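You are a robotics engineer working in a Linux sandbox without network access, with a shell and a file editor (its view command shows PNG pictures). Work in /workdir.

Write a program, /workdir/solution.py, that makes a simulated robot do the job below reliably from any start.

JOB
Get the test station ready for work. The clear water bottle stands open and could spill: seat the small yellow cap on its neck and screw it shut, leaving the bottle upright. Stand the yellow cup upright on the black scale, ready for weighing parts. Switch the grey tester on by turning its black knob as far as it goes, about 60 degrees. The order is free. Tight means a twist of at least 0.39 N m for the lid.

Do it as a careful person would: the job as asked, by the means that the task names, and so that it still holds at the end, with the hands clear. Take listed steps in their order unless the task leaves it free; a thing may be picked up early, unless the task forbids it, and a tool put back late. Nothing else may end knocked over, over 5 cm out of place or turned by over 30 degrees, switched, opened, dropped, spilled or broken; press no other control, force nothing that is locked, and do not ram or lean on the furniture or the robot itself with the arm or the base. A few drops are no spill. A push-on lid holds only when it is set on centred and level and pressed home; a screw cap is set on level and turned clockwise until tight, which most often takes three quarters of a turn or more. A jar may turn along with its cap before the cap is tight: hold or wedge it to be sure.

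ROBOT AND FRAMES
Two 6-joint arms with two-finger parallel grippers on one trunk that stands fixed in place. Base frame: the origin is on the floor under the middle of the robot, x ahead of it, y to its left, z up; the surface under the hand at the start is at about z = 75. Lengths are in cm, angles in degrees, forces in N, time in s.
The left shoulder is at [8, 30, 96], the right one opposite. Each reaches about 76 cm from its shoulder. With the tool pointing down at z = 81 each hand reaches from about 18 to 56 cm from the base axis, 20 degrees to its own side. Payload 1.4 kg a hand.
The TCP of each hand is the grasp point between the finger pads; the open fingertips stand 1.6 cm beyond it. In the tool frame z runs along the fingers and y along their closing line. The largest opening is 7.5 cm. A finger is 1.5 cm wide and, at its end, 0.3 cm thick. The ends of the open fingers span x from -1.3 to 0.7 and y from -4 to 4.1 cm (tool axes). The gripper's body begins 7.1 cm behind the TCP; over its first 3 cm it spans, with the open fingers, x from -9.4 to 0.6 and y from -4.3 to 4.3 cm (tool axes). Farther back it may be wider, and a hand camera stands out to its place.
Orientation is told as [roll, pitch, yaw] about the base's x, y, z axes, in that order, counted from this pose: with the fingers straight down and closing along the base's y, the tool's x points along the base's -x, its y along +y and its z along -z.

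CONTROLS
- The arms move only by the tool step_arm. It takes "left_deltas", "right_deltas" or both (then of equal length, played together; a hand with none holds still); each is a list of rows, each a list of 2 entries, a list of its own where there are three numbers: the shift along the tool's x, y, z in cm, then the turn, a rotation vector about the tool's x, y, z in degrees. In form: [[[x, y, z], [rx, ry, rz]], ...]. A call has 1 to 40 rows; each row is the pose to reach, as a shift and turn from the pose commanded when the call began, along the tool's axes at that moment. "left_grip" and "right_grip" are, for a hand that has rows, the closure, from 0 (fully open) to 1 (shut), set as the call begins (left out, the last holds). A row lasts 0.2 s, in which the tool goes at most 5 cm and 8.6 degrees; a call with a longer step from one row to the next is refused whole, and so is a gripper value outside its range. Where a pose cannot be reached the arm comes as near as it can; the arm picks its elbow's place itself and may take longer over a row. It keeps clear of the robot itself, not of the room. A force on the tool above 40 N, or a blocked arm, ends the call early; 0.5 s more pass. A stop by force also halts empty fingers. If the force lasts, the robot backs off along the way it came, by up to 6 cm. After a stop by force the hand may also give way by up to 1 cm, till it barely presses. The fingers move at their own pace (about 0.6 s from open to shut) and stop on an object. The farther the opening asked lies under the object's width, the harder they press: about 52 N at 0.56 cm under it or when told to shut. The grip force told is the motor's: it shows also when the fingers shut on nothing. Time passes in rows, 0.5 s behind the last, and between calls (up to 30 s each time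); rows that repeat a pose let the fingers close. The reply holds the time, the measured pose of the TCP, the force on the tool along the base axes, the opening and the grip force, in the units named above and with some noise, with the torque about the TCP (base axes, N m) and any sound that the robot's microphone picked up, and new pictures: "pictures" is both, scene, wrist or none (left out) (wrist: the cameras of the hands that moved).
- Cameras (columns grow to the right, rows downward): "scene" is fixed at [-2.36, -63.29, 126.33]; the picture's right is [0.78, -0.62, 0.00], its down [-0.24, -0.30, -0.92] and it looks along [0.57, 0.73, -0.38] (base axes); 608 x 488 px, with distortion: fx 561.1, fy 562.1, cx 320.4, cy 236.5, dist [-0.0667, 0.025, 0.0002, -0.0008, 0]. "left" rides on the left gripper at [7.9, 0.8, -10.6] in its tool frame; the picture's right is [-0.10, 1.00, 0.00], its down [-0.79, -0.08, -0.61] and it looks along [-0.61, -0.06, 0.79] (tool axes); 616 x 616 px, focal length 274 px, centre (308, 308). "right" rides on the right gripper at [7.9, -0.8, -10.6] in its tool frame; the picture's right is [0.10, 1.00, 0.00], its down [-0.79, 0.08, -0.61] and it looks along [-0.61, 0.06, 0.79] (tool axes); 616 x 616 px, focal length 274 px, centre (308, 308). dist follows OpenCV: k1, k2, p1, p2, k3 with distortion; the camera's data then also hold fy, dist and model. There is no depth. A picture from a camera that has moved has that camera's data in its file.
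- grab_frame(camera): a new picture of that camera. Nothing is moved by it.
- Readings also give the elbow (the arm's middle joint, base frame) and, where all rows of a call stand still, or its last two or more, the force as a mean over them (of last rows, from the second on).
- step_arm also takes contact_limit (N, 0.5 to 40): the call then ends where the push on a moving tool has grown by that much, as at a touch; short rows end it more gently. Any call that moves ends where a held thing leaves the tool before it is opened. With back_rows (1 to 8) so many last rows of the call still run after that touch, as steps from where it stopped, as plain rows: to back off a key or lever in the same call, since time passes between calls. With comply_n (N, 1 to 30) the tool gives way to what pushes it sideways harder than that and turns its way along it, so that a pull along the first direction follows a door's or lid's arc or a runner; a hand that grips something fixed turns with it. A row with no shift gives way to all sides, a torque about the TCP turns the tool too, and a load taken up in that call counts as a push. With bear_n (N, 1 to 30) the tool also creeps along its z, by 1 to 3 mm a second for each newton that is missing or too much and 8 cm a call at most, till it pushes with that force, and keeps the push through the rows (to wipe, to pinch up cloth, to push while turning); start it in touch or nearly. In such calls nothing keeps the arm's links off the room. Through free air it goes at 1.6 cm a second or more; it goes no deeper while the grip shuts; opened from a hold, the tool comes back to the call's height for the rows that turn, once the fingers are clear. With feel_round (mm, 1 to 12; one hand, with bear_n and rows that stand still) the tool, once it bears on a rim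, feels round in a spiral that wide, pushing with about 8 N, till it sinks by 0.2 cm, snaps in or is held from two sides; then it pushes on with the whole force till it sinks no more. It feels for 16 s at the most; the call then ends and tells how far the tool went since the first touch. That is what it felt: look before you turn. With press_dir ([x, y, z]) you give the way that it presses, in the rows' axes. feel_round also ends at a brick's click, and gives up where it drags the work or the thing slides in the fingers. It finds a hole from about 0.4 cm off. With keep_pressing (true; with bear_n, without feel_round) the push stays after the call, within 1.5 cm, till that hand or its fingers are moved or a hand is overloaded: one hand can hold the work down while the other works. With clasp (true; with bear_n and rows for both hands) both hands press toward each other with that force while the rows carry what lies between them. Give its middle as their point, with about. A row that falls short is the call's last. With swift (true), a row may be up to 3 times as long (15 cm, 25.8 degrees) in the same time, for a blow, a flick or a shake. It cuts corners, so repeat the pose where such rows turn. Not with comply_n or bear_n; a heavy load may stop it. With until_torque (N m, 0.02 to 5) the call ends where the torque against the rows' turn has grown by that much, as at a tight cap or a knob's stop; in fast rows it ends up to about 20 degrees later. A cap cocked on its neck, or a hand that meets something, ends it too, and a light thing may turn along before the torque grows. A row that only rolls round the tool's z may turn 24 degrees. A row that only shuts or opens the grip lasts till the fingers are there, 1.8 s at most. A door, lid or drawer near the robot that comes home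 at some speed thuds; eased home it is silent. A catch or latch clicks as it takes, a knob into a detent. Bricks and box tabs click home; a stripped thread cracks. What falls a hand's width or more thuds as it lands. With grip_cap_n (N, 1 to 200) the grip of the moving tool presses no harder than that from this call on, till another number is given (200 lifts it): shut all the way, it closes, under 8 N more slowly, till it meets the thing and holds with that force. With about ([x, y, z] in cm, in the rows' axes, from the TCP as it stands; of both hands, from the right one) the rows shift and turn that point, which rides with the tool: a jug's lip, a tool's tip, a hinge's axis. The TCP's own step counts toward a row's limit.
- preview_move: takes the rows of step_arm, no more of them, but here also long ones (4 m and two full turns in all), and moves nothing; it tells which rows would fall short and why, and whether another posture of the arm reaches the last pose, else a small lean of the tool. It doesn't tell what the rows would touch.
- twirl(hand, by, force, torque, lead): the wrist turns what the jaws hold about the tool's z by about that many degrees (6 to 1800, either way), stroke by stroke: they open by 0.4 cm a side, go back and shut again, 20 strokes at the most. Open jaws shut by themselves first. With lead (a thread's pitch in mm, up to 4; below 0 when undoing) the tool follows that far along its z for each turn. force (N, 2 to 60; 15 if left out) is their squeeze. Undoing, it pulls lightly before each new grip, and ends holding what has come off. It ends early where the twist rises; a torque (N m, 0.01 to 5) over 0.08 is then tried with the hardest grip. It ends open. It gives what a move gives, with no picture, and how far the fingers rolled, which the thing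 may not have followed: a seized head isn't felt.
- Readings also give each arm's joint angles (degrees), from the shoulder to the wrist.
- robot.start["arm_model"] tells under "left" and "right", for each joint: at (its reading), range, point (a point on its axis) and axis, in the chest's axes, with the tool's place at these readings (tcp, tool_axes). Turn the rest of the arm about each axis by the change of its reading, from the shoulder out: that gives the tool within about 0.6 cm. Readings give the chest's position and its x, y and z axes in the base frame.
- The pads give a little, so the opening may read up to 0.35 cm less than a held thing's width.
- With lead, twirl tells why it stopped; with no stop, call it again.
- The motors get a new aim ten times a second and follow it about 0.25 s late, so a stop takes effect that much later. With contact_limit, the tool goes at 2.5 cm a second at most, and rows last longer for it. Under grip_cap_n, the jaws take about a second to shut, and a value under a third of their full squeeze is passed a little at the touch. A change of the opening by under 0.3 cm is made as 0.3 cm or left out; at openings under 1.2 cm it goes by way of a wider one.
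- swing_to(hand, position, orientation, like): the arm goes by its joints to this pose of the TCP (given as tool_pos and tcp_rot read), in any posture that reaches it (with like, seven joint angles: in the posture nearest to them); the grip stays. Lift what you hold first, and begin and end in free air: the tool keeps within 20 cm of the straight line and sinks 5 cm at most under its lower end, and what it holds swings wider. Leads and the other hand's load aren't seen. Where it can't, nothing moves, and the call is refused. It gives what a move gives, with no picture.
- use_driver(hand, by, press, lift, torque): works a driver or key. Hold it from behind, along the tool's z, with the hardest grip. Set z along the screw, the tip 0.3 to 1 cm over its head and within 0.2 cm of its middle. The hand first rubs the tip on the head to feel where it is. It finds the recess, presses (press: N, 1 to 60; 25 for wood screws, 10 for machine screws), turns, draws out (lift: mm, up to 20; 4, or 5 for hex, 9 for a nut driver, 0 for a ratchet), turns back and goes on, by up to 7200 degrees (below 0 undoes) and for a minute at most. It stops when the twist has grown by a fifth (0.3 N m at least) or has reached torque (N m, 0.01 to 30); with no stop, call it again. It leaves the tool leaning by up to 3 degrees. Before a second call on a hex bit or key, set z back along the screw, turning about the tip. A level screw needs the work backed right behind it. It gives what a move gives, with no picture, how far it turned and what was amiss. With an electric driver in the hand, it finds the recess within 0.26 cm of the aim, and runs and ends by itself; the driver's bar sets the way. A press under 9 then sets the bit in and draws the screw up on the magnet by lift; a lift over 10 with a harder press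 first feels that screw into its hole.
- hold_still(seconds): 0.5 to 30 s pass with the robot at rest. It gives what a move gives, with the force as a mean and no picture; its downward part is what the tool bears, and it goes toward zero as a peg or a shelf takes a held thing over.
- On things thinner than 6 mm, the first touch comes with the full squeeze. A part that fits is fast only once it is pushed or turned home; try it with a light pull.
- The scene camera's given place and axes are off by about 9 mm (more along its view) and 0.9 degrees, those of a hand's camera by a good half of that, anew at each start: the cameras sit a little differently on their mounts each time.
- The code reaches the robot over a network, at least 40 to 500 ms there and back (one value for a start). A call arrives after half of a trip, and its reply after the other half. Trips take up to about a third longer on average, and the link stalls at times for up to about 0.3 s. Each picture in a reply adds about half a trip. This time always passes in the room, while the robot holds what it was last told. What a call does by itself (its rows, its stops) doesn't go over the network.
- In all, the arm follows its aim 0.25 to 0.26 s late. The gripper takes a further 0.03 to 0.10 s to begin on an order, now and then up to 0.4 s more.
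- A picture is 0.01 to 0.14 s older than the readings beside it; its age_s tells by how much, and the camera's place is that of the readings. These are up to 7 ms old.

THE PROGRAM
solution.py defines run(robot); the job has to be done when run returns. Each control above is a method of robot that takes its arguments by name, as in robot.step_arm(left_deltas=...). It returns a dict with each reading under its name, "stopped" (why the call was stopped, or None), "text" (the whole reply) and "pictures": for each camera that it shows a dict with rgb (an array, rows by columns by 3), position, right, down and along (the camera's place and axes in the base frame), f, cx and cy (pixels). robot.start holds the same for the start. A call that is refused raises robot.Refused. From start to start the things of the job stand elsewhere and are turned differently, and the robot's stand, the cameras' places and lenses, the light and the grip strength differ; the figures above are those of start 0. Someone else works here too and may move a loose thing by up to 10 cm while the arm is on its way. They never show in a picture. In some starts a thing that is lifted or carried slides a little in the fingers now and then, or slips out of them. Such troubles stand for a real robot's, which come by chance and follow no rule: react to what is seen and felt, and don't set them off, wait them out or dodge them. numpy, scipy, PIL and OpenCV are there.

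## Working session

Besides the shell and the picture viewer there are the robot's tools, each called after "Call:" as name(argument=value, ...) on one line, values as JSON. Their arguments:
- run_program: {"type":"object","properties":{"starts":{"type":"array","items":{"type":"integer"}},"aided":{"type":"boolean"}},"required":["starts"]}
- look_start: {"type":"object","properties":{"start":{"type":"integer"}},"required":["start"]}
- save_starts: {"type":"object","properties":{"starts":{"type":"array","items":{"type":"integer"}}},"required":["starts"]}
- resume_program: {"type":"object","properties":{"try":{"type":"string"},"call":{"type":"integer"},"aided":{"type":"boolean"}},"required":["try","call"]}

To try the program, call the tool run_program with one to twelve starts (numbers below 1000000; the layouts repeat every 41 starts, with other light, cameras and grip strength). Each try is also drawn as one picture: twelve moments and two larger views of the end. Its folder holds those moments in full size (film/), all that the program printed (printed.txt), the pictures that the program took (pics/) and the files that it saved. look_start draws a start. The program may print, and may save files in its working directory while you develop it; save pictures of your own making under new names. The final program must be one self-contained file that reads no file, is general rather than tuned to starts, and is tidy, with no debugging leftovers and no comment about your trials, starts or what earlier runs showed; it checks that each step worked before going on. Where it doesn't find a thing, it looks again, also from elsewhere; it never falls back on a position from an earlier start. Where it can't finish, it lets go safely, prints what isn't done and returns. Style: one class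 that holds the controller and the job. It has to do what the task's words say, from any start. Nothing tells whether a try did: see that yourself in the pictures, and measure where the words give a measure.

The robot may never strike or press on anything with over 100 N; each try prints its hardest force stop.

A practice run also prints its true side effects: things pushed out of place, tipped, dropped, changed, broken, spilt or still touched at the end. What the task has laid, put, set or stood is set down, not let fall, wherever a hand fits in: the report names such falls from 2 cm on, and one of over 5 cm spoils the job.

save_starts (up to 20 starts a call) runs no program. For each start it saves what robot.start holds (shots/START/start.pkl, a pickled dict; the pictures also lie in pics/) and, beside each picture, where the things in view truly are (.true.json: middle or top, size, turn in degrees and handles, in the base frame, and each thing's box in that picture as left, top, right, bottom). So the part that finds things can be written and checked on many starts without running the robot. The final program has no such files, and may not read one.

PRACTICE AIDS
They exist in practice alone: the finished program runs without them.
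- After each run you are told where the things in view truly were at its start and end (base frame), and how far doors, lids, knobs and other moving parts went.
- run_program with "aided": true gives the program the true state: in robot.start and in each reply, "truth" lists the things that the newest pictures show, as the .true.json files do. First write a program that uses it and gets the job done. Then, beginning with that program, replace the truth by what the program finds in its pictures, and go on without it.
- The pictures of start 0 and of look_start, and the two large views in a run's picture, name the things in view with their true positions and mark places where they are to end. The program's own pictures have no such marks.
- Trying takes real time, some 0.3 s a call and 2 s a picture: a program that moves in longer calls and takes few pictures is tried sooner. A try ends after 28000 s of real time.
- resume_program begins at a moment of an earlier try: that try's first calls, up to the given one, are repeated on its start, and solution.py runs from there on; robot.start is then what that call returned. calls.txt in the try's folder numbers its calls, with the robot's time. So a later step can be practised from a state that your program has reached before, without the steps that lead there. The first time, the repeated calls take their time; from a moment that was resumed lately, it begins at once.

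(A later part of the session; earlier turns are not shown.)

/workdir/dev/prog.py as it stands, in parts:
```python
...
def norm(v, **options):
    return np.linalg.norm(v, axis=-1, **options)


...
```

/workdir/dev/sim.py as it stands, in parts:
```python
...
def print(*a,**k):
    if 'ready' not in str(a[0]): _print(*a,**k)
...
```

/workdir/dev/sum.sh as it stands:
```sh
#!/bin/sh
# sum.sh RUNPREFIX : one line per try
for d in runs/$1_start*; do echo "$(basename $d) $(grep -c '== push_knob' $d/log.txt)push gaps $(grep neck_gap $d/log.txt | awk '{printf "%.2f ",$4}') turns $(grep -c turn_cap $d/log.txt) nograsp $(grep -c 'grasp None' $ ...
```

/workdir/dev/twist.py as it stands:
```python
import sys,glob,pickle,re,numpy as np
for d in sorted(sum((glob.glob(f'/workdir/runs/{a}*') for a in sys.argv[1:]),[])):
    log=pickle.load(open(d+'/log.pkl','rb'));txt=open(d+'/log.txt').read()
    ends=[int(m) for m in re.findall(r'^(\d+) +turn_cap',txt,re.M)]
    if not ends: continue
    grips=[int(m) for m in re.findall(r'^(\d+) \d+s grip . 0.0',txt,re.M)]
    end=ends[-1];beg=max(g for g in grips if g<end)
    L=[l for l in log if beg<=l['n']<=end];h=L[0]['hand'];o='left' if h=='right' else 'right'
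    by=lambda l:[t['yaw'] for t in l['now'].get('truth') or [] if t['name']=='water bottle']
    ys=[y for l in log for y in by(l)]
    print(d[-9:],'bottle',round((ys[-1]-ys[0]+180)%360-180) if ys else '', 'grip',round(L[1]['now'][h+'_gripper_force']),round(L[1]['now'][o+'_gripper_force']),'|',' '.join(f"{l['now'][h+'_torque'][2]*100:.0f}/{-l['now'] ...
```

Call:
run_program(starts=[4135,4136,4137,4138,4139,4140,4100,4108,4111,4114,4129,4134], aided=true)

```text
start 4135: the program ran to its end; ended at 386 s after 201 calls; force stops 0; side effects: none; picture: runs/041_start4135/film.png
truly, at the start (base frame, cm): plastic cup middle [33.9, -20.9, 80.0], turned 48.0 degrees; bench scale pan top [62.8, -23.2, 76.8], turned -135.0 degrees; tester power knob middle [74.2, -6.6, 79.0], turned to 0.0 degrees (shut 0.0, open 60.0); water bottle middle [53.5, 27.8, 85.6], turned -38.0 degrees; batch card middle [33.9, -32.5, 75.1], turned -131.0 degrees; rubber stamp middle [43.8, -39.6, 78.9], turned -125.0 degrees; test switch lever middle [42.5, -21.2, 75.3], turned to -0.0 degrees (shut 0.0, open 16.0); marker pen middle [49.5, -32.5, 75.9], turned -50.0 degrees; test switch middle [43.5, -20.2, 75.3], turned -135.0 degrees; sponge middle [38.2, -49.5, 76.6]; ink pad middle [25.3, -42.6, 75.8], turned -135.0 degrees; bench scale middle [61.5, -21.9, 75.9], turned -135.0 degrees; switch wire middle [54.2, -10.7, 75.1]; switch wire middle [52.9, -9.4, 75.1]; lid middle [62.9, 20.5, 75.6], turned -135.0 degrees; parts bin middle [61.9, -53.4, 81.2], turned -135.0 degrees
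truly, at the end (base frame, cm): plastic cup middle [63.6, -23.2, 81.8], turned 34.0 degrees; bench scale pan top [62.8, -23.2, 76.8], turned -135.0 degrees; tester power knob middle [74.2, -6.6, 79.0], turned to 60.0 degrees (shut 0.0, open 60.0); water bottle middle [53.3, 27.1, 85.6], turned -40.0 degrees; lid middle [53.3, 27.1, 96.0], turned -96.0 degrees; ink pad middle [25.3, -42.6, 75.8], turned -135.0 degrees; batch card middle [33.9, -32.5, 75.1], turned -131.0 degrees; rubber stamp middle [43.8, -39.6, 78.9], turned -125.0 degrees; sponge middle [38.2, -49.5, 76.6]; pliers middle [24.0, -54.0, 75.8], turned -40.0 degrees; marker pen middle [49.5, -32.5, 75.9], turned -50.0 degrees; test switch lever middle [42.5, -21.2, 75.3], turned to -0.0 degrees (shut 0.0, open 16.0); test switch middle [43.5, -20.2, 75.3], turned -135.0 degrees; bench scale tare button middle [51.5, -19.7, 76.9], slid to -0.0 (shut 0.0, open 0.2); parts bin middle [49.1, -66.1, 81.2], turned -135.0 degrees; parts bin middle [61.9, -53.4, 81.2], turned -135.0 degrees
truly, parts that move: tester power knob turns from 0 (shut) to 60 (open) degrees: 0 at the start, 0 to 60 on the way, 60 at the end; test switch lever turns from 0 (shut) to 16 (open) degrees: -0 at the start, -0 to -0 on the way, -0 at the end; bench scale tare button slides from 0 (shut) to 2 (open) mm: -0 at the start, -0 to -0 on the way, -0 at the end; tenth switch lever turns from 0 (shut) to 16 (open) degrees: -0 at the start, -0 to -0 on the way, -0 at the end; first switch lever turns from 0 (shut) to 16 (open) degrees: -0 at the start, -0 to -0 on the way, -0 at the end
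Trouble: the tester is not where it was.
Trouble: the neck is not where it was.
The test station is ready.

start 4136: the program ran to its end; ended at 327 s after 172 calls; force stops 0; side effects: none; picture: runs/041_start4136/film.png
truly, at the start (base frame, cm): plastic cup middle [35.2, -12.0, 80.0], turned 130.0 degrees; bench scale pan top [62.8, -23.2, 76.8], turned -135.0 degrees; tester power knob middle [74.2, -6.6, 79.0], turned to 0.0 degrees (shut 0.0, open 60.0); water bottle middle [53.2, 13.9, 85.6], turned -159.0 degrees; batch card middle [33.9, -32.5, 75.1], turned -131.0 degrees; rubber stamp middle [43.8, -39.6, 78.9], turned -125.0 degrees; test switch lever middle [42.5, -21.2, 75.3], turned to -0.0 degrees (shut 0.0, open 16.0); marker pen middle [49.5, -32.5, 75.9], turned -50.0 degrees; test switch middle [43.5, -20.2, 75.3], turned -135.0 degrees; bench scale tare button middle [51.5, -19.7, 76.9], slid to -0.0 (shut 0.0, open 0.2); sponge middle [38.2, -49.5, 76.6]; ink pad middle [25.3, -42.6, 75.8], turned -135.0 degrees; bench scale middle [61.5, -21.9, 75.9], turned -135.0 degrees; switch wire middle [54.2, -10.7, 75.1]; switch wire middle [52.9, -9.4, 75.1]; lid middle [62.9, 20.5, 75.6], turned -135.0 degrees
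truly, at the end (base frame, cm): plastic cup middle [63.6, -23.0, 81.8], turned 102.0 degrees; bench scale pan top [62.8, -23.2, 76.8], turned -135.0 degrees; tester power knob middle [74.2, -6.6, 79.0], turned to 60.0 degrees (shut 0.0, open 60.0); water bottle middle [53.4, 13.9, 85.6], turned -159.0 degrees; ink pad middle [25.3, -42.6, 75.8], turned -135.0 degrees; batch card middle [33.9, -32.5, 75.1], turned -131.0 degrees; rubber stamp middle [43.8, -39.6, 78.9], turned -125.0 degrees; sponge middle [38.2, -49.5, 76.6]; pliers middle [24.0, -54.0, 75.8], turned -40.0 degrees; lid middle [53.4, 13.9, 96.0], turned 8.0 degrees; marker pen middle [49.5, -32.5, 75.9], turned -50.0 degrees; test switch lever middle [42.5, -21.2, 75.3], turned to -0.0 degrees (shut 0.0, open 16.0); test switch middle [43.5, -20.2, 75.3], turned -135.0 degrees; bench scale tare button middle [51.5, -19.7, 76.9], slid to -0.0 (shut 0.0, open 0.2); parts bin middle [49.1, -66.1, 81.2], turned -135.0 degrees; parts bin middle [61.9, -53.4, 81.2], turned -135.0 degrees
truly, parts that move: tester power knob turns from 0 (shut) to 60 (open) degrees: 0 at the start, 0 to 60 on the way, 60 at the end; test switch lever turns from 0 (shut) to 16 (open) degrees: -0 at the start, -0 to -0 on the way, -0 at the end; bench scale tare button slides from 0 (shut) to 2 (open) mm: -0 at the start, -0 to -0 on the way, -0 at the end; tenth switch lever turns from 0 (shut) to 16 (open) degrees: -0 at the start, -0 to -0 on the way, -0 at the end
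The test station is ready.

start 4137: the program ran to its end; ended at 362 s after 183 calls; force stops 0; side effects: none; picture: runs/041_start4137/film.png
truly, at the start (base frame, cm): plastic cup middle [30.4, -5.7, 80.0], turned -139.0 degrees; bench scale pan top [62.8, -23.2, 76.8], turned -135.0 degrees; tester power knob middle [74.2, -6.6, 79.0], turned to 0.0 degrees (shut 0.0, open 60.0); water bottle middle [47.7, 2.4, 85.6], turned -176.0 degrees; batch card middle [33.9, -32.5, 75.1], turned -131.0 degrees; rubber stamp middle [43.8, -39.6, 78.9], turned -125.0 degrees; marker pen middle [49.5, -32.5, 75.9], turned -50.0 degrees; test switch lever middle [42.5, -21.2, 75.3], turned to -0.0 degrees (shut 0.0, open 16.0); test switch middle [43.5, -20.2, 75.3], turned -135.0 degrees; bench scale tare button middle [51.5, -19.7, 76.9], slid to -0.0 (shut 0.0, open 0.2); sponge middle [38.2, -49.5, 76.6]; ink pad middle [25.3, -42.6, 75.8], turned -135.0 degrees; bench scale middle [61.5, -21.9, 75.9], turned -135.0 degrees; switch wire middle [54.2, -10.7, 75.1]; lid middle [62.9, 20.5, 75.6], turned -135.0 degrees; switch wire middle [52.9, -9.4, 75.1]
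truly, at the end (base frame, cm): plastic cup middle [63.9, -22.9, 81.8], turned -172.0 degrees; bench scale pan top [62.8, -23.2, 76.8], turned -135.0 degrees; tester power knob middle [74.2, -6.6, 79.0], turned to 60.0 degrees (shut 0.0, open 60.0); water bottle middle [48.3, 2.5, 85.6], turned 171.0 degrees; ink pad middle [25.3, -42.6, 75.8], turned -135.0 degrees; batch card middle [33.9, -32.5, 75.1], turned -131.0 degrees; rubber stamp middle [43.8, -39.6, 78.9], turned -125.0 degrees; sponge middle [38.2, -49.5, 76.6]; pliers middle [24.0, -54.0, 75.8], turned -40.0 degrees; marker pen middle [49.5, -32.5, 75.9], turned -50.0 degrees; test switch lever middle [42.5, -21.2, 75.3], turned to -0.0 degrees (shut 0.0, open 16.0); test switch middle [43.5, -20.2, 75.3], turned -135.0 degrees; bench scale tare button middle [51.5, -19.7, 76.9], slid to -0.0 (shut 0.0, open 0.2); lid middle [48.3, 2.5, 96.0], turned -30.0 degrees; parts bin middle [49.1, -66.1, 81.2], turned -135.0 degrees; parts bin middle [61.9, -53.4, 81.2], turned -135.0 degrees
truly, parts that move: tester power knob turns from 0 (shut) to 60 (open) degrees: 0 at the start, 0 to 60 on the way, 60 at the end; test switch lever turns from 0 (shut) to 16 (open) degrees: -0 at the start, -0 to -0 on the way, -0 at the end; bench scale tare button slides from 0 (shut) to 2 (open) mm: -0 at the start, -0 to -0 on the way, -0 at the end; tenth switch lever turns from 0 (shut) to 16 (open) degrees: -0 at the start, -0 to -0 on the way, -0 at the end; first switch lever turns from 0 (shut) to 16 (open) degrees: -0 at the start, -0 to -0 on the way, -0 at the end
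The test station is ready.

start 4138: the program ran to its end; ended at 344 s after 165 calls; force stops 0; side effects: none; picture: runs/041_start4138/film.png
truly, at the start (base frame, cm): plastic cup middle [31.8, -17.8, 80.0], turned -47.0 degrees; bench scale pan top [62.8, -30.3, 76.8], turned -135.0 degrees; tester power knob middle [74.2, -13.7, 79.0], turned to 0.0 degrees (shut 0.0, open 60.0); water bottle middle [42.1, 1.4, 85.6], turned 30.0 degrees; test switch lever middle [42.5, -28.2, 75.3], turned to -0.0 degrees (shut 0.0, open 16.0); test switch middle [43.5, -27.3, 75.3], turned -135.0 degrees; bench scale tare button middle [51.5, -26.8, 76.9], slid to -0.0 (shut 0.0, open 0.2); batch card middle [33.9, -39.6, 75.1], turned -131.0 degrees; marker pen middle [49.5, -39.6, 75.9], turned -50.0 degrees; rubber stamp middle [43.8, -46.7, 78.9], turned -125.0 degrees; switch wire middle [52.9, -16.5, 75.1]; switch wire middle [54.2, -17.8, 75.1]; bench scale middle [61.5, -29.0, 75.9], turned -135.0 degrees; ink pad middle [25.3, -49.6, 75.8], turned -135.0 degrees; sponge middle [38.2, -56.6, 76.6]; lid middle [62.9, 13.4, 75.6], turned -135.0 degrees
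truly, at the end (base frame, cm): plastic cup middle [63.8, -30.0, 81.8], turned -81.0 degrees; bench scale pan top [62.8, -30.3, 76.8], turned -135.0 degrees; tester power knob middle [74.2, -13.7, 79.0], turned to 60.0 degrees (shut 0.0, open 60.0); water bottle middle [42.3, 1.5, 85.6], turned 28.0 degrees; batch card middle [33.9, -39.6, 75.1], turned -131.0 degrees; ink pad middle [25.3, -49.6, 75.8], turned -135.0 degrees; rubber stamp middle [43.8, -46.7, 78.9], turned -125.0 degrees; test switch lever middle [42.5, -28.2, 75.3], turned to -0.0 degrees (shut 0.0, open 16.0); test switch middle [43.5, -27.3, 75.3], turned -135.0 degrees; sponge middle [38.2, -56.6, 76.6]; marker pen middle [49.5, -39.6, 75.9], turned -50.0 degrees; bench scale tare button middle [51.5, -26.8, 76.9], slid to -0.0 (shut 0.0, open 0.2); pliers middle [24.0, -61.1, 75.8], turned -40.0 degrees; lid middle [42.3, 1.5, 96.0], turned -62.0 degrees; switch wire middle [52.9, -16.5, 75.1]; switch wire middle [54.2, -17.8, 75.1]
truly, parts that move: tester power knob turns from 0 (shut) to 60 (open) degrees: 0 at the start, 0 to 60 on the way, 60 at the end; test switch lever turns from 0 (shut) to 16 (open) degrees: -0 at the start, -0 to -0 on the way, -0 at the end; bench scale tare button slides from 0 (shut) to 2 (open) mm: -0 at the start, -0 to -0 on the way, -0 at the end; first switch lever turns from 0 (shut) to 16 (open) degrees: -0 at the start, -0 to -0 on the way, -0 at the end; top bench pedestal drawer slides from 0 (shut) to 455 (open) mm: 0 at the start, 0 to 0 on the way, 0 at the end; tenth switch lever turns from 0 (shut) to 16 (open) degrees: -0 at the start, -0 to -0 on the way, -0 at the end
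The test station is ready.

start 4139: the program ran to its end; ended at 357 s after 186 calls; force stops 0; side effects: none; picture: runs/041_start4139/film.png
truly, at the start (base frame, cm): plastic cup middle [37.9, -2.3, 80.0], turned -169.0 degrees; bench scale pan top [62.8, -23.2, 76.8], turned -135.0 degrees; tester power knob middle [74.2, -6.6, 79.0], turned to 0.0 degrees (shut 0.0, open 60.0); water bottle middle [42.8, 7.8, 85.6], turned 40.0 degrees; batch card middle [33.9, -32.5, 75.1], turned -131.0 degrees; rubber stamp middle [43.8, -39.6, 78.9], turned -125.0 degrees; test switch lever middle [42.5, -21.2, 75.3], turned to -0.0 degrees (shut 0.0, open 16.0); marker pen middle [49.5, -32.5, 75.9], turned -50.0 degrees; test switch middle [43.5, -20.2, 75.3], turned -135.0 degrees; bench scale tare button middle [51.5, -19.7, 76.9], slid to -0.0 (shut 0.0, open 0.2); sponge middle [38.2, -49.5, 76.6]; ink pad middle [25.3, -42.6, 75.8], turned -135.0 degrees; bench scale middle [61.5, -21.9, 75.9], turned -135.0 degrees; switch wire middle [54.2, -10.7, 75.1]; switch wire middle [52.9, -9.4, 75.1]; lid middle [62.9, 20.5, 75.6], turned -135.0 degrees
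truly, at the end (base frame, cm): plastic cup middle [63.9, -23.1, 81.8], turned 170.0 degrees; bench scale pan top [62.8, -23.2, 76.8], turned -135.0 degrees; tester power knob middle [74.2, -6.6, 79.0], turned to 60.0 degrees (shut 0.0, open 60.0); water bottle middle [42.9, 8.0, 85.6], turned 36.0 degrees; ink pad middle [25.3, -42.6, 75.8], turned -135.0 degrees; batch card middle [33.9, -32.5, 75.1], turned -131.0 degrees; rubber stamp middle [43.8, -39.6, 78.9], turned -125.0 degrees; sponge middle [38.2, -49.5, 76.6]; pliers middle [24.0, -54.0, 75.8], turned -40.0 degrees; lid middle [42.9, 8.0, 96.0], turned 3.0 degrees; marker pen middle [49.5, -32.5, 75.9], turned -50.0 degrees; test switch lever middle [42.5, -21.2, 75.3], turned to -0.0 degrees (shut 0.0, open 16.0); test switch middle [43.5, -20.2, 75.3], turned -135.0 degrees; bench scale tare button middle [51.5, -19.7, 76.9], slid to -0.0 (shut 0.0, open 0.2); parts bin middle [49.1, -66.1, 81.2], turned -135.0 degrees; parts bin middle [61.9, -53.4, 81.2], turned -135.0 degrees
truly, parts that move: tester power knob turns from 0 (shut) to 60 (open) degrees: 0 at the start, 0 to 60 on the way, 60 at the end; test switch lever turns from 0 (shut) to 16 (open) degrees: -0 at the start, -0 to -0 on the way, -0 at the end; bench scale tare button slides from 0 (shut) to 2 (open) mm: -0 at the start, -0 to -0 on the way, -0 at the end; tenth switch lever turns from 0 (shut) to 16 (open) degrees: -0 at the start, -0 to -0 on the way, -0 at the end; first switch lever turns from 0 (shut) to 16 (open) degrees: -0 at the start, -0 to -0 on the way, -0 at the end
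Trouble: the cup has been moved.
The test station is ready.

start 4140: the program ran to its end; ended at 370 s after 178 calls; force stops 0; side effects: none; picture: runs/041_start4140/film.png
truly, at the start (base frame, cm): plastic cup middle [30.3, -13.6, 80.0], turned 150.0 degrees; bench scale pan top [62.8, -23.2, 76.8], turned -135.0 degrees; tester power knob middle [74.2, -6.6, 79.0], turned to 0.0 degrees (shut 0.0, open 60.0); water bottle middle [43.3, 7.6, 85.6], turned -8.0 degrees; batch card middle [33.9, -32.5, 75.1], turned -131.0 degrees; rubber stamp middle [43.8, -39.6, 78.9], turned -125.0 degrees; test switch lever middle [42.5, -21.2, 75.3], turned to -0.0 degrees (shut 0.0, open 16.0); marker pen middle [49.5, -32.5, 75.9], turned -50.0 degrees; test switch middle [43.5, -20.2, 75.3], turned -135.0 degrees; bench scale tare button middle [51.5, -19.7, 76.9], slid to -0.0 (shut 0.0, open 0.2); sponge middle [38.2, -49.5, 76.6]; ink pad middle [25.3, -42.6, 75.8], turned -135.0 degrees; bench scale middle [61.5, -21.9, 75.9], turned -135.0 degrees; switch wire middle [54.2, -10.7, 75.1]; switch wire middle [52.9, -9.4, 75.1]; lid middle [62.9, 20.5, 75.6], turned -135.0 degrees
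truly, at the end (base frame, cm): plastic cup middle [63.7, -23.0, 81.8], turned 122.0 degrees; bench scale pan top [62.8, -23.2, 76.8], turned -135.0 degrees; tester power knob middle [74.2, -6.6, 79.0], turned to 60.0 degrees (shut 0.0, open 60.0); water bottle middle [43.5, 7.6, 85.6], turned -8.0 degrees; ink pad middle [25.3, -42.6, 75.8], turned -135.0 degrees; batch card middle [33.9, -32.5, 75.1], turned -131.0 degrees; rubber stamp middle [43.8, -39.6, 78.9], turned -125.0 degrees; sponge middle [38.2, -49.5, 76.6]; pliers middle [24.0, -54.0, 75.8], turned -40.0 degrees; lid middle [43.5, 7.6, 96.0], turned 0.0 degrees; marker pen middle [49.5, -32.5, 75.9], turned -50.0 degrees; test switch lever middle [42.5, -21.2, 75.3], turned to -0.0 degrees (shut 0.0, open 16.0); test switch middle [43.5, -20.2, 75.3], turned -135.0 degrees; bench scale tare button middle [51.5, -19.7, 76.9], slid to -0.0 (shut 0.0, open 0.2); parts bin middle [49.1, -66.1, 81.2], turned -135.0 degrees; parts bin middle [61.9, -53.4, 81.2], turned -135.0 degrees
truly, parts that move: tester power knob turns from 0 (shut) to 60 (open) degrees: 0 at the start, 0 to 60 on the way, 60 at the end; test switch lever turns from 0 (shut) to 16 (open) degrees: -0 at the start, -0 to -0 on the way, -0 at the end; bench scale tare button slides from 0 (shut) to 2 (open) mm: -0 at the start, -0 to -0 on the way, -0 at the end; tenth switch lever turns from 0 (shut) to 16 (open) degrees: -0 at the start, -0 to -0 on the way, -0 at the end
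The test station is ready.

start 4100: the program ran to its end; ended at 368 s after 183 calls; force stops 0; side effects: none; picture: runs/041_start4100/film.png
truly, at the start (base frame, cm): plastic cup middle [36.9, -5.9, 80.0], turned -5.0 degrees; bench scale pan top [62.8, -23.2, 76.8], turned -135.0 degrees; tester power knob middle [74.2, -6.6, 79.0], turned to 0.0 degrees (shut 0.0, open 60.0); water bottle middle [60.7, 9.7, 85.6], turned -34.0 degrees; batch card middle [33.9, -32.5, 75.1], turned -131.0 degrees; rubber stamp middle [43.8, -39.6, 78.9], turned -125.0 degrees; test switch lever middle [42.5, -21.2, 75.3], turned to -0.0 degrees (shut 0.0, open 16.0); marker pen middle [49.5, -32.5, 75.9], turned -50.0 degrees; test switch middle [43.5, -20.2, 75.3], turned -135.0 degrees; sponge middle [38.2, -49.5, 76.6]; ink pad middle [25.3, -42.6, 75.8], turned -135.0 degrees; bench scale middle [61.5, -21.9, 75.9], turned -135.0 degrees; switch wire middle [54.2, -10.7, 75.1]; switch wire middle [52.9, -9.4, 75.1]; lid middle [62.9, 20.5, 75.6], turned -135.0 degrees; parts bin middle [61.9, -53.4, 81.2], turned -135.0 degrees
truly, at the end (base frame, cm): plastic cup middle [63.6, -23.2, 81.8], turned -50.0 degrees; bench scale pan top [62.8, -23.2, 76.8], turned -135.0 degrees; tester power knob middle [74.2, -6.6, 79.0], turned to 60.0 degrees (shut 0.0, open 60.0); water bottle middle [60.7, 9.7, 85.6], turned -37.0 degrees; ink pad middle [25.3, -42.6, 75.8], turned -135.0 degrees; batch card middle [33.9, -32.5, 75.1], turned -131.0 degrees; rubber stamp middle [43.8, -39.6, 78.9], turned -125.0 degrees; sponge middle [38.2, -49.5, 76.6]; pliers middle [24.0, -54.0, 75.8], turned -40.0 degrees; marker pen middle [49.5, -32.5, 75.9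], turned -50.0 degrees; test switch lever middle [42.5, -21.2, 75.3], turned to -0.0 degrees (shut 0.0, open 16.0); test switch middle [43.5, -20.2, 75.3], turned -135.0 degrees; bench scale tare button middle [51.5, -19.7, 76.9], slid to -0.0 (shut 0.0, open 0.2); parts bin middle [49.1, -66.1, 81.2], turned -135.0 degrees; lid middle [60.7, 9.7, 96.0], turned 31.0 degrees; parts bin middle [61.9, -53.4, 81.2], turned -135.0 degrees
truly, parts that move: tester power knob turns from 0 (shut) to 60 (open) degrees: 0 at the start, 0 to 60 on the way, 60 at the end; test switch lever turns from 0 (shut) to 16 (open) degrees: -0 at the start, -0 to -0 on the way, -0 at the end; bench scale tare button slides from 0 (shut) to 2 (open) mm: -0 at the start, -0 to -0 on the way, -0 at the end
Trouble: the cup has been moved.
The test station is ready.

start 4108: the program ran to its end; ended at 328 s after 170 calls; force stops 0; side effects: none; picture: runs/041_start4108/film.png
truly, at the start (base frame, cm): plastic cup middle [42.7, 2.3, 80.0], turned -92.0 degrees; bench scale pan top [62.8, -23.2, 76.8], turned -135.0 degrees; tester power knob middle [74.2, -6.6, 79.0], turned to 0.0 degrees (shut 0.0, open 60.0); water bottle middle [55.2, 13.7, 85.6], turned 73.0 degrees; batch card middle [33.9, -32.5, 75.1], turned -131.0 degrees; rubber stamp middle [43.8, -39.6, 78.9], turned -125.0 degrees; test switch lever middle [42.5, -21.2, 75.3], turned to -0.0 degrees (shut 0.0, open 16.0); marker pen middle [49.5, -32.5, 75.9], turned -50.0 degrees; test switch middle [43.5, -20.2, 75.3], turned -135.0 degrees; bench scale tare button middle [51.5, -19.7, 76.9], slid to -0.0 (shut 0.0, open 0.2); sponge middle [38.2, -49.5, 76.6]; ink pad middle [25.3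, -42.6, 75.8], turned -135.0 degrees; bench scale middle [61.5, -21.9, 75.9], turned -135.0 degrees; switch wire middle [54.2, -10.7, 75.1]; switch wire middle [52.9, -9.4, 75.1]; lid middle [62.9, 20.5, 75.6], turned -135.0 degrees
truly, at the end (base frame, cm): plastic cup middle [63.6, -23.1, 81.8], turned -120.0 degrees; bench scale pan top [62.8, -23.2, 76.8], turned -135.0 degrees; tester power knob middle [74.2, -6.6, 79.0], turned to 60.0 degrees (shut 0.0, open 60.0); water bottle middle [55.2, 13.6, 85.6], turned 73.0 degrees; ink pad middle [25.3, -42.6, 75.8], turned -135.0 degrees; batch card middle [33.9, -32.5, 75.1], turned -131.0 degrees; rubber stamp middle [43.8, -39.6, 78.9], turned -125.0 degrees; sponge middle [38.2, -49.5, 76.6]; pliers middle [24.0, -54.0, 75.8], turned -40.0 degrees; marker pen middle [49.5, -32.5, 75.9], turned -50.0 degrees; test switch lever middle [42.5, -21.2, 75.3], turned to -0.0 degrees (shut 0.0, open 16.0); lid middle [55.2, 13.6, 96.0], turned 10.0 degrees; test switch middle [43.5, -20.2, 75.3], turned -135.0 degrees; bench scale tare button middle [51.5, -19.7, 76.9], slid to -0.0 (shut 0.0, open 0.2); parts bin middle [49.1, -66.1, 81.2], turned -135.0 degrees; parts bin middle [61.9, -53.4, 81.2], turned -135.0 degrees
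truly, parts that move: tester power knob turns from 0 (shut) to 60 (open) degrees: 0 at the start, 0 to 60 on the way, 60 at the end; test switch lever turns from 0 (shut) to 16 (open) degrees: -0 at the start, -0 to -0 on the way, -0 at the end; bench scale tare button slides from 0 (shut) to 2 (open) mm: -0 at the start, -0 to -0 on the way, -0 at the end; tenth switch lever turns from 0 (shut) to 16 (open) degrees: -0 at the start, -0 to -0 on the way, -0 at the end
The test station is ready.

start 4111: the program ran to its end; ended at 374 s after 173 calls; force stops 0; side effects: none; picture: runs/041_start4111/film.png
truly, at the start (base frame, cm): plastic cup middle [43.2, -3.6, 80.0], turned 76.0 degrees; bench scale pan top [59.3, -26.7, 76.8], turned -135.0 degrees; tester power knob middle [70.7, -10.1, 79.0], turned to 0.0 degrees (shut 0.0, open 60.0); water bottle middle [52.3, 7.6, 85.6], turned -50.0 degrees; test switch lever middle [39.0, -24.7, 75.3], turned to -0.0 degrees (shut 0.0, open 16.0); test switch middle [39.9, -23.7, 75.3], turned -135.0 degrees; marker pen middle [46.0, -36.1, 75.9], turned -50.0 degrees; bench scale tare button middle [48.0, -23.3, 76.9], slid to -0.0 (shut 0.0, open 0.2); rubber stamp middle [40.3, -43.1, 78.9], turned -125.0 degrees; batch card middle [30.4, -36.1, 75.1], turned -131.0 degrees; bench scale middle [58.0, -25.5, 75.9], turned -135.0 degrees; switch wire middle [50.7, -14.2, 75.1]; switch wire middle [49.4, -12.9, 75.1]; sponge middle [34.6, -53.0, 76.6]; lid middle [59.4, 17.0, 75.6], turned -135.0 degrees; ink pad middle [21.8, -46.1, 75.8], turned -135.0 degrees
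truly, at the end (base frame, cm): plastic cup middle [60.2, -26.7, 81.8], turned 60.0 degrees; bench scale pan top [59.3, -26.7, 76.8], turned -135.0 degrees; tester power knob middle [70.7, -10.1, 79.0], turned to 60.0 degrees (shut 0.0, open 60.0); water bottle middle [52.4, 7.7, 85.6], turned -50.0 degrees; rubber stamp middle [40.3, -43.1, 78.9], turned -125.0 degrees; batch card middle [30.4, -36.1, 75.1], turned -131.0 degrees; ink pad middle [21.8, -46.1, 75.8], turned -135.0 degrees; sponge middle [34.6, -53.0, 76.6]; marker pen middle [46.0, -36.1, 75.9], turned -50.0 degrees; test switch lever middle [39.0, -24.7, 75.3], turned to -0.0 degrees (shut 0.0, open 16.0); test switch middle [39.9, -23.7, 75.3], turned -135.0 degrees; bench scale tare button middle [48.0, -23.3, 76.9], slid to -0.0 (shut 0.0, open 0.2); pliers middle [20.4, -57.6, 75.8], turned -40.0 degrees; lid middle [52.4, 7.7, 96.0], turned 42.0 degrees; bench scale middle [58.0, -25.5, 75.9], turned -135.0 degrees; switch wire middle [50.7, -14.2, 75.1]
truly, parts that move: tester power knob turns from 0 (shut) to 60 (open) degrees: 0 at the start, 0 to 60 on the way, 60 at the end; test switch lever turns from 0 (shut) to 16 (open) degrees: -0 at the start, -0 to -0 on the way, -0 at the end; bench scale tare button slides from 0 (shut) to 2 (open) mm: -0 at the start, -0 to -0 on the way, -0 at the end
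The test station is ready.

start 4114: the program ran to its end; ended at 347 s after 170 calls; force stops 0; side effects: none; picture: runs/041_start4114/film.png
truly, at the start (base frame, cm): plastic cup middle [42.4, 0.1, 80.0], turned -147.0 degrees; bench scale pan top [62.8, -23.2, 76.8], turned -135.0 degrees; tester power knob middle [74.2, -6.6, 79.0], turned to 0.0 degrees (shut 0.0, open 60.0); water bottle middle [52.0, 12.0, 85.6], turned 142.0 degrees; rubber stamp middle [43.8, -39.6, 78.9], turned -125.0 degrees; batch card middle [33.9, -32.5, 75.1], turned -131.0 degrees; marker pen middle [49.5, -32.5, 75.9], turned -50.0 degrees; test switch lever middle [42.5, -21.2, 75.3], turned to -0.0 degrees (shut 0.0, open 16.0); test switch middle [43.5, -20.2, 75.3], turned -135.0 degrees; bench scale tare button middle [51.5, -19.7, 76.9], slid to -0.0 (shut 0.0, open 0.2); sponge middle [38.2, -49.5, 76.6]; ink pad middle [25.3, -42.6, 75.8], turned -135.0 degrees; bench scale middle [61.5, -21.9, 75.9], turned -135.0 degrees; switch wire middle [54.2, -10.7, 75.1]; switch wire middle [52.9, -9.4, 75.1]; lid middle [62.9, 20.5, 75.6], turned -135.0 degrees
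truly, at the end (base frame, cm): plastic cup middle [63.4, -21.7, 81.8], turned -170.0 degrees; bench scale pan top [62.8, -23.2, 76.8], turned -135.0 degrees; tester power knob middle [74.2, -6.6, 79.0], turned to 60.0 degrees (shut 0.0, open 60.0); water bottle middle [52.2, 12.1, 85.6], turned 141.0 degrees; ink pad middle [25.3, -42.6, 75.8], turned -135.0 degrees; batch card middle [33.9, -32.5, 75.1], turned -131.0 degrees; rubber stamp middle [43.8, -39.6, 78.9], turned -125.0 degrees; sponge middle [38.2, -49.5, 76.6]; pliers middle [24.0, -54.0, 75.8], turned -40.0 degrees; marker pen middle [49.5, -32.5, 75.9], turned -50.0 degrees; lid middle [52.2, 12.1, 96.0], turned -16.0 degrees; test switch lever middle [42.5, -21.2, 75.3], turned to -0.0 degrees (shut 0.0, open 16.0); test switch middle [43.5, -20.2, 75.3], turned -135.0 degrees; bench scale tare button middle [51.5, -19.7, 76.9], slid to -0.0 (shut 0.0, open 0.2); parts bin middle [49.1, -66.1, 81.2], turned -135.0 degrees; parts bin middle [61.9, -53.4, 81.2], turned -135.0 degrees
truly, parts that move: tester power knob turns from 0 (shut) to 60 (open) degrees: 0 at the start, 0 to 60 on the way, 60 at the end; test switch lever turns from 0 (shut) to 16 (open) degrees: -0 at the start, -0 to -0 on the way, -0 at the end; bench scale tare button slides from 0 (shut) to 2 (open) mm: -0 at the start, -0 to -0 on the way, -0 at the end
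The test station is ready.

start 4129: the program ran to its end; ended at 389 s after 192 calls; force stops 0; side effects: none; picture: runs/041_start4129/film.png
truly, at the start (base frame, cm): plastic cup middle [40.2, -10.5, 80.0], turned -134.0 degrees; bench scale pan top [65.8, 3.0, 76.8], turned -90.0 degrees; tester power knob middle [62.1, 22.8, 79.0], turned to 0.0 degrees (shut 0.0, open 60.0); water bottle middle [24.3, 14.4, 85.6], turned 91.0 degrees; lid middle [35.0, 34.0, 75.6], turned -90.0 degrees; thin wire end middle [34.7, 39.8, 75.1], turned -79.0 degrees; ink pad middle [53.0, -37.2, 75.8], turned -90.0 degrees; batch card middle [52.0, -24.0, 75.1], turned -86.0 degrees; plug block middle [51.7, 38.8, 75.7], turned -91.0 degrees; plug block middle [55.3, 39.3, 75.4], turned -86.0 degrees; black wire middle [52.4, 46.1, 75.3]; plug block middle [59.4, 38.8, 75.4], turned -91.0 degrees; test switch lever middle [50.0, -9.9, 75.3], turned to -0.0 degrees (shut 0.0, open 16.0); red wire middle [54.1, 46.4, 75.3]; test switch middle [50.0, -8.5, 75.3], turned -90.0 degrees; switch wire middle [33.6, 52.3, 75.1]
truly, at the end (base frame, cm): plastic cup middle [66.4, 3.3, 81.8], turned -133.0 degrees; bench scale pan top [65.8, 3.0, 76.8], turned -90.0 degrees; tester power knob middle [62.1, 22.8, 79.0], turned to 60.0 degrees (shut 0.0, open 60.0); water bottle middle [24.3, 14.6, 85.6], turned 91.0 degrees; switch wire middle [33.6, 52.3, 75.1]; micro switch middle [30.0, 58.5, 75.3], turned -90.0 degrees; ink pad middle [53.0, -37.2, 75.8], turned -90.0 degrees; micro switch middle [36.1, 58.2, 75.4], turned -91.0 degrees; plug block middle [51.7, 38.8, 75.7], turned -91.0 degrees; black wire middle [52.4, 46.1, 75.3]; plug block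 middle [55.3, 39.3, 75.4], turned -86.0 degrees; red wire middle [54.1, 46.4, 75.3]; batch card middle [52.0, -24.0, 75.1], turned -86.0 degrees; ferrite core middle [53.1, 54.0, 75.7], turned -87.0 degrees; plug block middle [59.4, 38.8, 75.4], turned -91.0 degrees; pliers middle [60.2, -46.3, 75.8], turned 5.0 degrees
truly, parts that move: tester power knob turns from 0 (shut) to 60 (open) degrees: 0 at the start, 0 to 60 on the way, 60 at the end; test switch lever turns from 0 (shut) to 16 (open) degrees: -0 at the start, -0 to -0 on the way, -0 at the end; first switch lever turns from 0 (shut) to 16 (open) degrees: -0 at the start, -0 to -0 on the way, -0 at the end; tenth switch lever turns from 0 (shut) to 16 (open) degrees: -0 at the start, -0 to -0 on the way, -0 at the end; bench scale tare button slides from 0 (shut) to 2 (open) mm: -0 at the start, -0 to -0 on the way, -0 at the end
The test station is ready.

start 4134: the program ran to its end; ended at 349 s after 171 calls; force stops 0; side effects: none; picture: runs/041_start4134/film.png
truly, at the start (base frame, cm): plastic cup middle [47.1, -21.0, 80.0], turned -158.0 degrees; bench scale pan top [80.8, -12.0, 76.8], turned -90.0 degrees; tester power knob middle [77.1, 7.8, 79.0], turned to 0.0 degrees (shut 0.0, open 60.0); water bottle middle [38.7, -6.8, 85.6], turned 55.0 degrees; switch wire middle [48.6, 37.3, 75.1]; first switch lever middle [45.0, 42.1, 75.3], turned to -0.0 degrees (shut 0.0, open 16.0); micro switch middle [45.0, 43.5, 75.3], turned -90.0 degrees; lid middle [50.0, 19.0, 75.6], turned -90.0 degrees; tenth switch lever middle [51.1, 41.9, 75.3], turned to -0.0 degrees (shut 0.0, open 16.0); micro switch middle [51.1, 43.2, 75.4], turned -91.0 degrees; test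 switch middle [65.0, -23.5, 75.3], turned -90.0 degrees; switch wire middle [48.2, 55.3, 75.1]; plug block middle [66.7, 23.8, 75.7], turned -91.0 degrees; switch wire middle [52.0, 54.4, 75.2]; black wire middle [67.4, 31.1, 75.3]; switch wire middle [50.8, 55.7, 75.3]
truly, at the end (base frame, cm): plastic cup middle [77.8, -12.9, 81.8], turned -178.0 degrees; bench scale pan top [80.8, -12.0, 76.8], turned -90.0 degrees; tester power knob middle [77.1, 7.8, 79.0], turned to 60.0 degrees (shut 0.0, open 60.0); water bottle middle [38.9, -6.7, 85.6], turned 55.0 degrees; lid middle [38.9, -6.7, 96.0], turned -27.0 degrees
truly, parts that move: tester power knob turns from 0 (shut) to 60 (open) degrees: 0 at the start, 0 to 60 on the way, 60 at the end; first switch lever turns from 0 (shut) to 16 (open) degrees: -0 at the start, -0 to -0 on the way, -0 at the end; tenth switch lever turns from 0 (shut) to 16 (open) degrees: -0 at the start, -0 to -0 on the way, -0 at the end; bench scale tare button slides from 0 (shut) to 2 (open) mm: -0 at the start, -0 to -0 on the way, -0 at the end; test switch lever turns from 0 (shut) to 16 (open) degrees: -0 at the start, -0 to -0 on the way, -0 at the end
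The test station is ready.
```

```bash
cd /workdir; dev/sum.sh 041 | cut -c1-330; python3 dev/twist.py 041; grep -n '!!' runs/041_start4135/log.txt
```

```text
041_start4100 1push gaps 0.52 0.44 0.20  turns 4 nograsp 1 reach 0 veto 0 EVENT cup moved [36.9 -5.9 80. ] -> [33.9 -1.7 80. ] tilt 0 calls 44 47;!! take the cup has been moved; cpu 21 calls 183
041_start4108 1push gaps 0.48 0.44 0.24  turns 4 nograsp 1 reach 0 veto 0  cpu 21 calls 170
041_start4111 1push gaps 0.48 0.44 0.24  turns 4 nograsp 1 reach 0 veto 0  cpu 20 calls 173
041_start4114 1push gaps 0.52 0.40 0.20  turns 4 nograsp 1 reach 0 veto 0  cpu 22 calls 170
041_start4129 1push gaps 0.52 0.40 0.24  turns 4 nograsp 0 reach 0 veto 1  cpu 22 calls 192
041_start4134 1push gaps 0.48 0.44 0.24  turns 4 nograsp 2 reach 0 veto 0  cpu 17 calls 171
041_start4135 1push gaps 0.44 0.40 0.24  turns 4 nograsp 0 reach 0 veto 0 !! switch_on the tester is not where it was;!! seat_cap the neck is not where it was; cpu 25 calls 201
041_start4136 1push gaps 0.48 0.40 0.24  turns 4 nograsp 1 reach 0 veto 0  cpu 20 calls 172
041_start4137 1push gaps 0.52 0.40 0.20  turns 4 nograsp 0 reach 1 veto 0  cpu 20 calls 183
041_start4138 1push gaps 0.52 0.40 0.24  turns 4 nograsp 1 reach 0 veto 0  cpu 20 calls 165
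041_start4139 1push gaps 1.00 0.48 0.44 0.24  turns 4 nograsp 0 reach 0 veto 0 EVENT cup moved [37.9 -2.3 80. ] -> [43.2 -4.8 80. ] tilt 0 calls 44 46;!! take the cup has been moved; cpu 22 calls 186
041_start4140 1push gaps 0.52 0.40 0.20  turns 4 nograsp 0 reach 0 veto 0  cpu 20 calls 178
start4100 bottle -3 grip 50 38 | 62/55 67/52 93/81 29/39
start4108 bottle 0 grip 59 34 | 66/51 77/64 -9/12
start4111 bottle 0 grip 52 40 | 66/48 79/68 -3/8
start4114 bottle -1 grip 56 37 | 70/49 81/56 -4/6
start4129 bottle 0 grip 46 40 | 55/33 63/45 84/57 11/25
start4134 bottle 0 grip 58 36 | 69/58 76/64 18/39
start4135 bottle -2 grip 52 40 | 59/41 73/59 95/77 8/28
start4136 bottle 0 grip 45 38 | 66/45 78/59 -5/8
start4137 bottle -13 grip 49 38 | 54/42 55/42 53/52 80/78 11/29
start4138 bottle -2 grip 59 37 | 58/46 77/59 1/17
start4139 bottle -4 grip 52 38 | 56/46 76/57 -18/-7
start4140 bottle 0 grip 48 40 | 67/49 73/56 84/65 12/22
49:!! switch_on the tester is not where it was
160:!! seat_cap the neck is not where it was
```

```bash
cd /workdir; sed -n '38,62p;148,185p' runs/041_start4135/log.txt | sed 's/miss \(\[[^]]*\]\) \[[^]]*\]/\1/' | cut -c1-230; cat dev/zoom.py | head -30
```

```text
29  look r scale[-0.33 -0.1 ] tester[0.14 -0.01] | tester:0.5:9 tester:0.5:14 scale:0.9:14 scale:0.9:19
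30 73s go r [69.  -7.  79.7 -18.1 65.1 75.1] [-0.06 -0.02 -0.07] F [-6 -2 3] Tz -0.04 -0.01 gap 0.0 
31  look r tester[0.12 -0.06] | tester:0.5:11 tester:0.5:15 scale:0.7:3 scale:0.7:13 scale:0.7:3 scale:0.7:13
32 76s go r [71.  -7.8 78.8 -18.  64.8 74.9] [-0.08 0.1 -0.15] F [-7 -3 2] Tz 0.02 0.01 gap 0.0 
33 77s go r [71.1 -7.9 78.9 -18.2 65.2 75.2] [0.07 -0.05 0.03] F [-5 -3 1] Tz 0.07 0.03 gap 0.0 
34 79s go r [72.  -7.2 78.8 -19.5 64.8 73.9] [-0.06 -0.23 -0.18] F [0 0 0] Tz 0.03 0.02 gap 0.0 
  TEXT 35 ['heard: click']
35 82s go r [72.3 -5.6 78.6 -19.5 64.  72.8] [-0.71 -2.91 -3.29] F [-20 -12  4] Tz 0.05 0.0 gap 0.0 heard: click
36 84s go r [70.4 -6.  79.3 -18.7 64.9 74.6] [-0.03 -0.06 -0.06] F [8 4 -4] Tz -0.04 0.03 gap 0.0 
37 86s go r [65.5 -6.1 81.4 -18.3 64.7 74.7] [-0.11 -0.15 -0.06] F [5 3 -2] Tz 0.07 -0.01 gap 0.0 
38  look r scale[-0.38 -0.14] | scale:0.9:6 scale:0.9:6 tester:0.5:18 tester:0.5:22 tester:0.5:18 tester:0.5:22
!! switch_on the tester is not where it was
== switch_on
== search tester
38  route 0.1s 1 
39 93s go r [52.1 -5. 103.8 -14.  44.9 -0. ] [0.14 0.03 -0.17] F [-8 -8 -5] Tz -0.03 0.06 gap 0.0 
40  look r scale[-0.31 -0.09] tester[-0.11 -0.15] | tester:0.8:2 scale:0.9:7 scale:0.9:11
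 plan no arm reaches the knob 6.3 
    right -1 [27. 65. 75.]
41 95s grip r 0.0 -> 0.0 0.0
41  route 0.1s 1 
42 100s go r [65.3 -6.  81.1 -18.7 64.8 74.3] [-0.12 0.01 -0.37] F [-4 -2 2] Tz 0.05 0.0 gap 0.0 
43  look r scale[-0.27 -0.08] tester[0.13 -0.15] | tester:0.6:9 tester:0.6:14 scale:0.9:37 scale:0.9:39 scale:0.9:16 scale:0.9:20
43  knob_angle 0.0s 58.0 60.0
== weigh_cup
92 206s grip r 0.0 -> 5.99 37.6
== seat_cap left -2.791901539530603 -67.7919015395306
93  allowed 0.0s True 
94 208s go l [52.8 27.7 101.4 -2.5 47.5  0.1] [-0.07 0.01 -0.12] F [2 1 0] Tz -0.02 0.03 gap 3.08 
95  look l neck[0.45 0.15] | neck:0.9:5 neck:0.9:5
   true cap [53.1, 27.9, 100.1] 177.0 5 
   true bottle [53.6, 27.8, 85.7] -38.0 2 
95  grasp cap sup [1.] [0.65] centre [0.46 0.  1.39] was [0.46 -0.01 1.39] true [0.75 0.19 1.07] turn [0.8 0.4 -5.3]
96 210s go l [53.3 28. 99.4 -2.8 47.5 -0. ] [-0.01 -0.  0.04] F [-1 -1 2] Tz 0.06 0.06 gap 3.08 
97  look l | neck:1.0:5 neck:1.0:23 neck:1.0:5 neck:1.0:23
   true cap [53.7, 27.9, 98.1] 176.0 5 
   true bottle [53.6, 27.8, 85.7] -38.0 2 
!! seat_cap the neck is not where it was
98 213s go l [52.9 27.8 101.5 -2.7 47.8 -0.1] [0.02 0.07 -0.01] F [0 0 -3] Tz -0.03 0.06 gap 3.08 
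== let_go right
99 214s grip r 7.5 -> 7.5 0.0
100 217s go r [48.1 21.3 86.6 50.4 85.6 0.2] [0.06 0.  -0.13] F [2 3 -2] Tz 0.01 -0.07 gap 7.5 
101  look l tester[0.21 -0.02] | tester:0.7:7 tester:0.7:8
   true cap [53.2, 27.9, 100.3] 177.0 5 
101  grasp cap sup [1.] [0.65] centre [0.46 0.  1.39] was [0.46 -0.01 1.39] true [0.74 0.1 1.13] turn [0.8 0.4 -5.4]
== close_bottle
== search bottle
101  route 0.7s 2 
102 222s go r [46.5 14.8 101.  41.3 54.1 -2.2] [0.01 0.03 -0.36] F [-8 -9 -4] Tz 0.09 -0.06 gap 7.5 
103 224s go r [42.1 10. 104.  42.1 44.9  0. ] [0.06 0.01 0.04] F [0 0 -4] Tz -0.02 -0.04 gap 7.5 
104  look r bottle[0.06 -0.31] tester[0.21 -0.03] | tester:0.0:3 tester:0.0:4 bottle:0.5:13
   true cap [53.3, 27.9, 100.3] 177.0 5 
 plan the bottle is not within reach 3.4 
    left 47.8 50.4 -3.3 -68.3
104  route 0.1s 1 
105 231s go r [30.1 -37.9 103.9 -14.9 24.8 -0.3] [0.06 0.1 -0.11] F [-1 2 -3] Tz -0.09 -0.02 gap 7.5 
105  route 0.1s 1 
106 232s go l [52.6 27.6 101.4 -3.1 47.8 -0. ] [0.01 0.22 0. ] F [5 0 1] Tz -0.05 -0.07 gap 3.08 
107  look l neck[0.08 -0.2 ] | neck:1.0:9 neck:1.0:11
   true cap [53.0, 27.6, 100.1] 176.0 5 
== take right bottle [0. 0. 11. 0. 85. 0.] 50.41897782506701
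108 234s grip r 7.5 -> 7.5 0.1
108  route 0.1s 1 
"""zoom.py RUN:CALL:NAME ... -> /tmp/k.png ; NAME fitted from the estimate (held things from the grasp)"""
exec(open('/workdir/dev/rp.py').read())
ims=[]
for a in sys.argv[1:]:
    run,n,name=a.split(':');log=loadrun(run);J,h,rgb,v=at(log,int(n))
    if J.held[h]==name and name!='neck':
        g=J.grasp[h];v=dict(v,place=J.mount[h][0],axes=J.mount[h][1]);foot,axes,give=-g[:3]@axes_of(g),axes_of(g).T,(6.,6.,6.)
    else: foot,axes,give=J.foot(name),about(2,J.heading(name)),(3.,3.,6.)
    exp=project(v,outline(v,SHAPES[name],foot,axes)[0]);c=exp.mean(0);half=max(45,np.ptp(exp,axis=0).max()*.75);Z=230/half
    M=np.array([[Z,0,230-Z*c[0]],[0,Z,230-Z*c[1]]]);im=cv2.warpAffine(rgb,M,(460,460),flags=cv2.INTER_CUBIC)
    for x in exp: cv2.circle(im,tuple(np.int32(M@np.r_[x,1])),1,(0,255,255))
    for s in (0.6,2.0):
        f=fit_shape(v,SHAPES[name],foot,axes,s,give,name=="cap" and J.held[h]==name)
        if f is None: print(a,s,None);continue
        print(a,s,'trust',trust(name,f),'sup',f['support'],'shown',f['shown'],'d',f['foot']+f['axes']@SHAPES[name][0]['points'].mean(0)-foot-axes@SHAPES[name][0]['points'].mean(0),'turn',rotvec(f['axes']@axes.T))
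        if s<1:
            for x in f['pixels']: cv2.circle(im,tuple(np.int32(M@np.r_[x,1])),2,(255,0,0),-1)
    cv2.putText(im,a,(4,14),0,0.5,(255,0,0));ims.append(im)
k=min(3,len(ims));ims+=[0*ims[0]]*(-len(ims)%k)
cv2.imwrite('/tmp/k.png',np.vstack([np.hstack(ims[i:i+k]) for i in range(0,len(ims),k)])[...,::-1])
```

```bash
cd /workdir; cat > dev/slides.py <<'EOF'
import sys,glob,re,numpy as np
for d in sorted(sum((glob.glob(f'/workdir/runs/{a}*') for a in sys.argv[1:]),[])):
    txt=open(d+'/log.txt').read(); out=[]; last={}
    for l in txt.split('\n'):
        if l.startswith('== take'): last={k:v for k,v in last.items() if k not in l}
        m=re.match(r'(\d+) +grasp (\w+) .*centre \[(.*?)\] was \[(.*?)\] true \[(.*?)\] turn \[(.*?)\]',l)
        if m:
            n=m[2]; t=np.array(m[5].split(),float); c=np.array(m[3].split(),float); w=np.array(m[4].split(),float)
            if n in last and np.linalg.norm(c-w)>0.25: out.append(f"{m[1]}:{n} seen {np.round(c-w,1)} true {np.round(t-last[n],1)} turn {np.array(m[6].split(),float).round()}")
            last[n]=t
    if out: print(d[-9:],'; '.join(out))
EOF
python3 dev/slides.py 038 039 040 041 | cut -c1-250; grep -n "slipped\|left the tool" -B6 -A12 runs/040_start4128/log.txt | sed 's/miss \(\[[^]]*\]\) \[[^]]*\]/\1/; s/ |.*//' | cut -c1-170 | head -40
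```

```text
111-   true cap [62.9, 20.4, 79.8] -135.0 0 
112-73  grasp cap sup [1.] [0.55] centre [0.27 0.01 1.26] was [0.27 0.  1.26] true [0.51 -0.19 1.06] turn [-1.2 0.6 -0.5]
113- plan the bottle is not within reach 3.8 
114-    left 42.3 58.6 5.1 -59.9
115-73  route 0.6s 3 
116-75  regain 0.0s None 
117:  TEXT 75 ['heard: thud', 'stopped in row 7 (left hand): the held thing left the tool; the commanded pose is now the measured one']
118:!! drive the left arm was stopped: stopped in row 7 (left hand): the held thing left the tool; the commanded pose is now the measured one
119-76  look l tester[0.33 -0.04]
120-   true cap [63.7, 20.8, 75.6] -125.0 0 
121:!! check_grasp the cap has slipped out of the fingers
122-== close_bottle
123-== search cap
124-76  route 0.1s 1 
125-77 181s go l [52.  20. 104.  14.4 29.8  0.2] [0.01 -0.02 0. ] F [-6 2 -4] Tz -0.02 -0.03 gap 0.0 
126-78  look l tester[0.34 -0.04] cap[0.32 0.07]
127-== fetch_cap
128- plan no arm can take the cap to the 5.1 
129-    left [-0.7 0.  1.8 0. 42.  0. ] -8.9
130-== take left cap [-0.65 0.  1.78 0.  42.  0. ] -8.938333287662305
131-79 184s grip l 4.7 -> 4.7 0.1
132-79  route 0.1s 1 
133-80 187s go l [62.2 21. 83.5 -8.9 41.6 -0. ] [-0.19 -0.1 -0.28] F [-4 1 2] Tz 0.04 -0.02 gap 4.7 
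```

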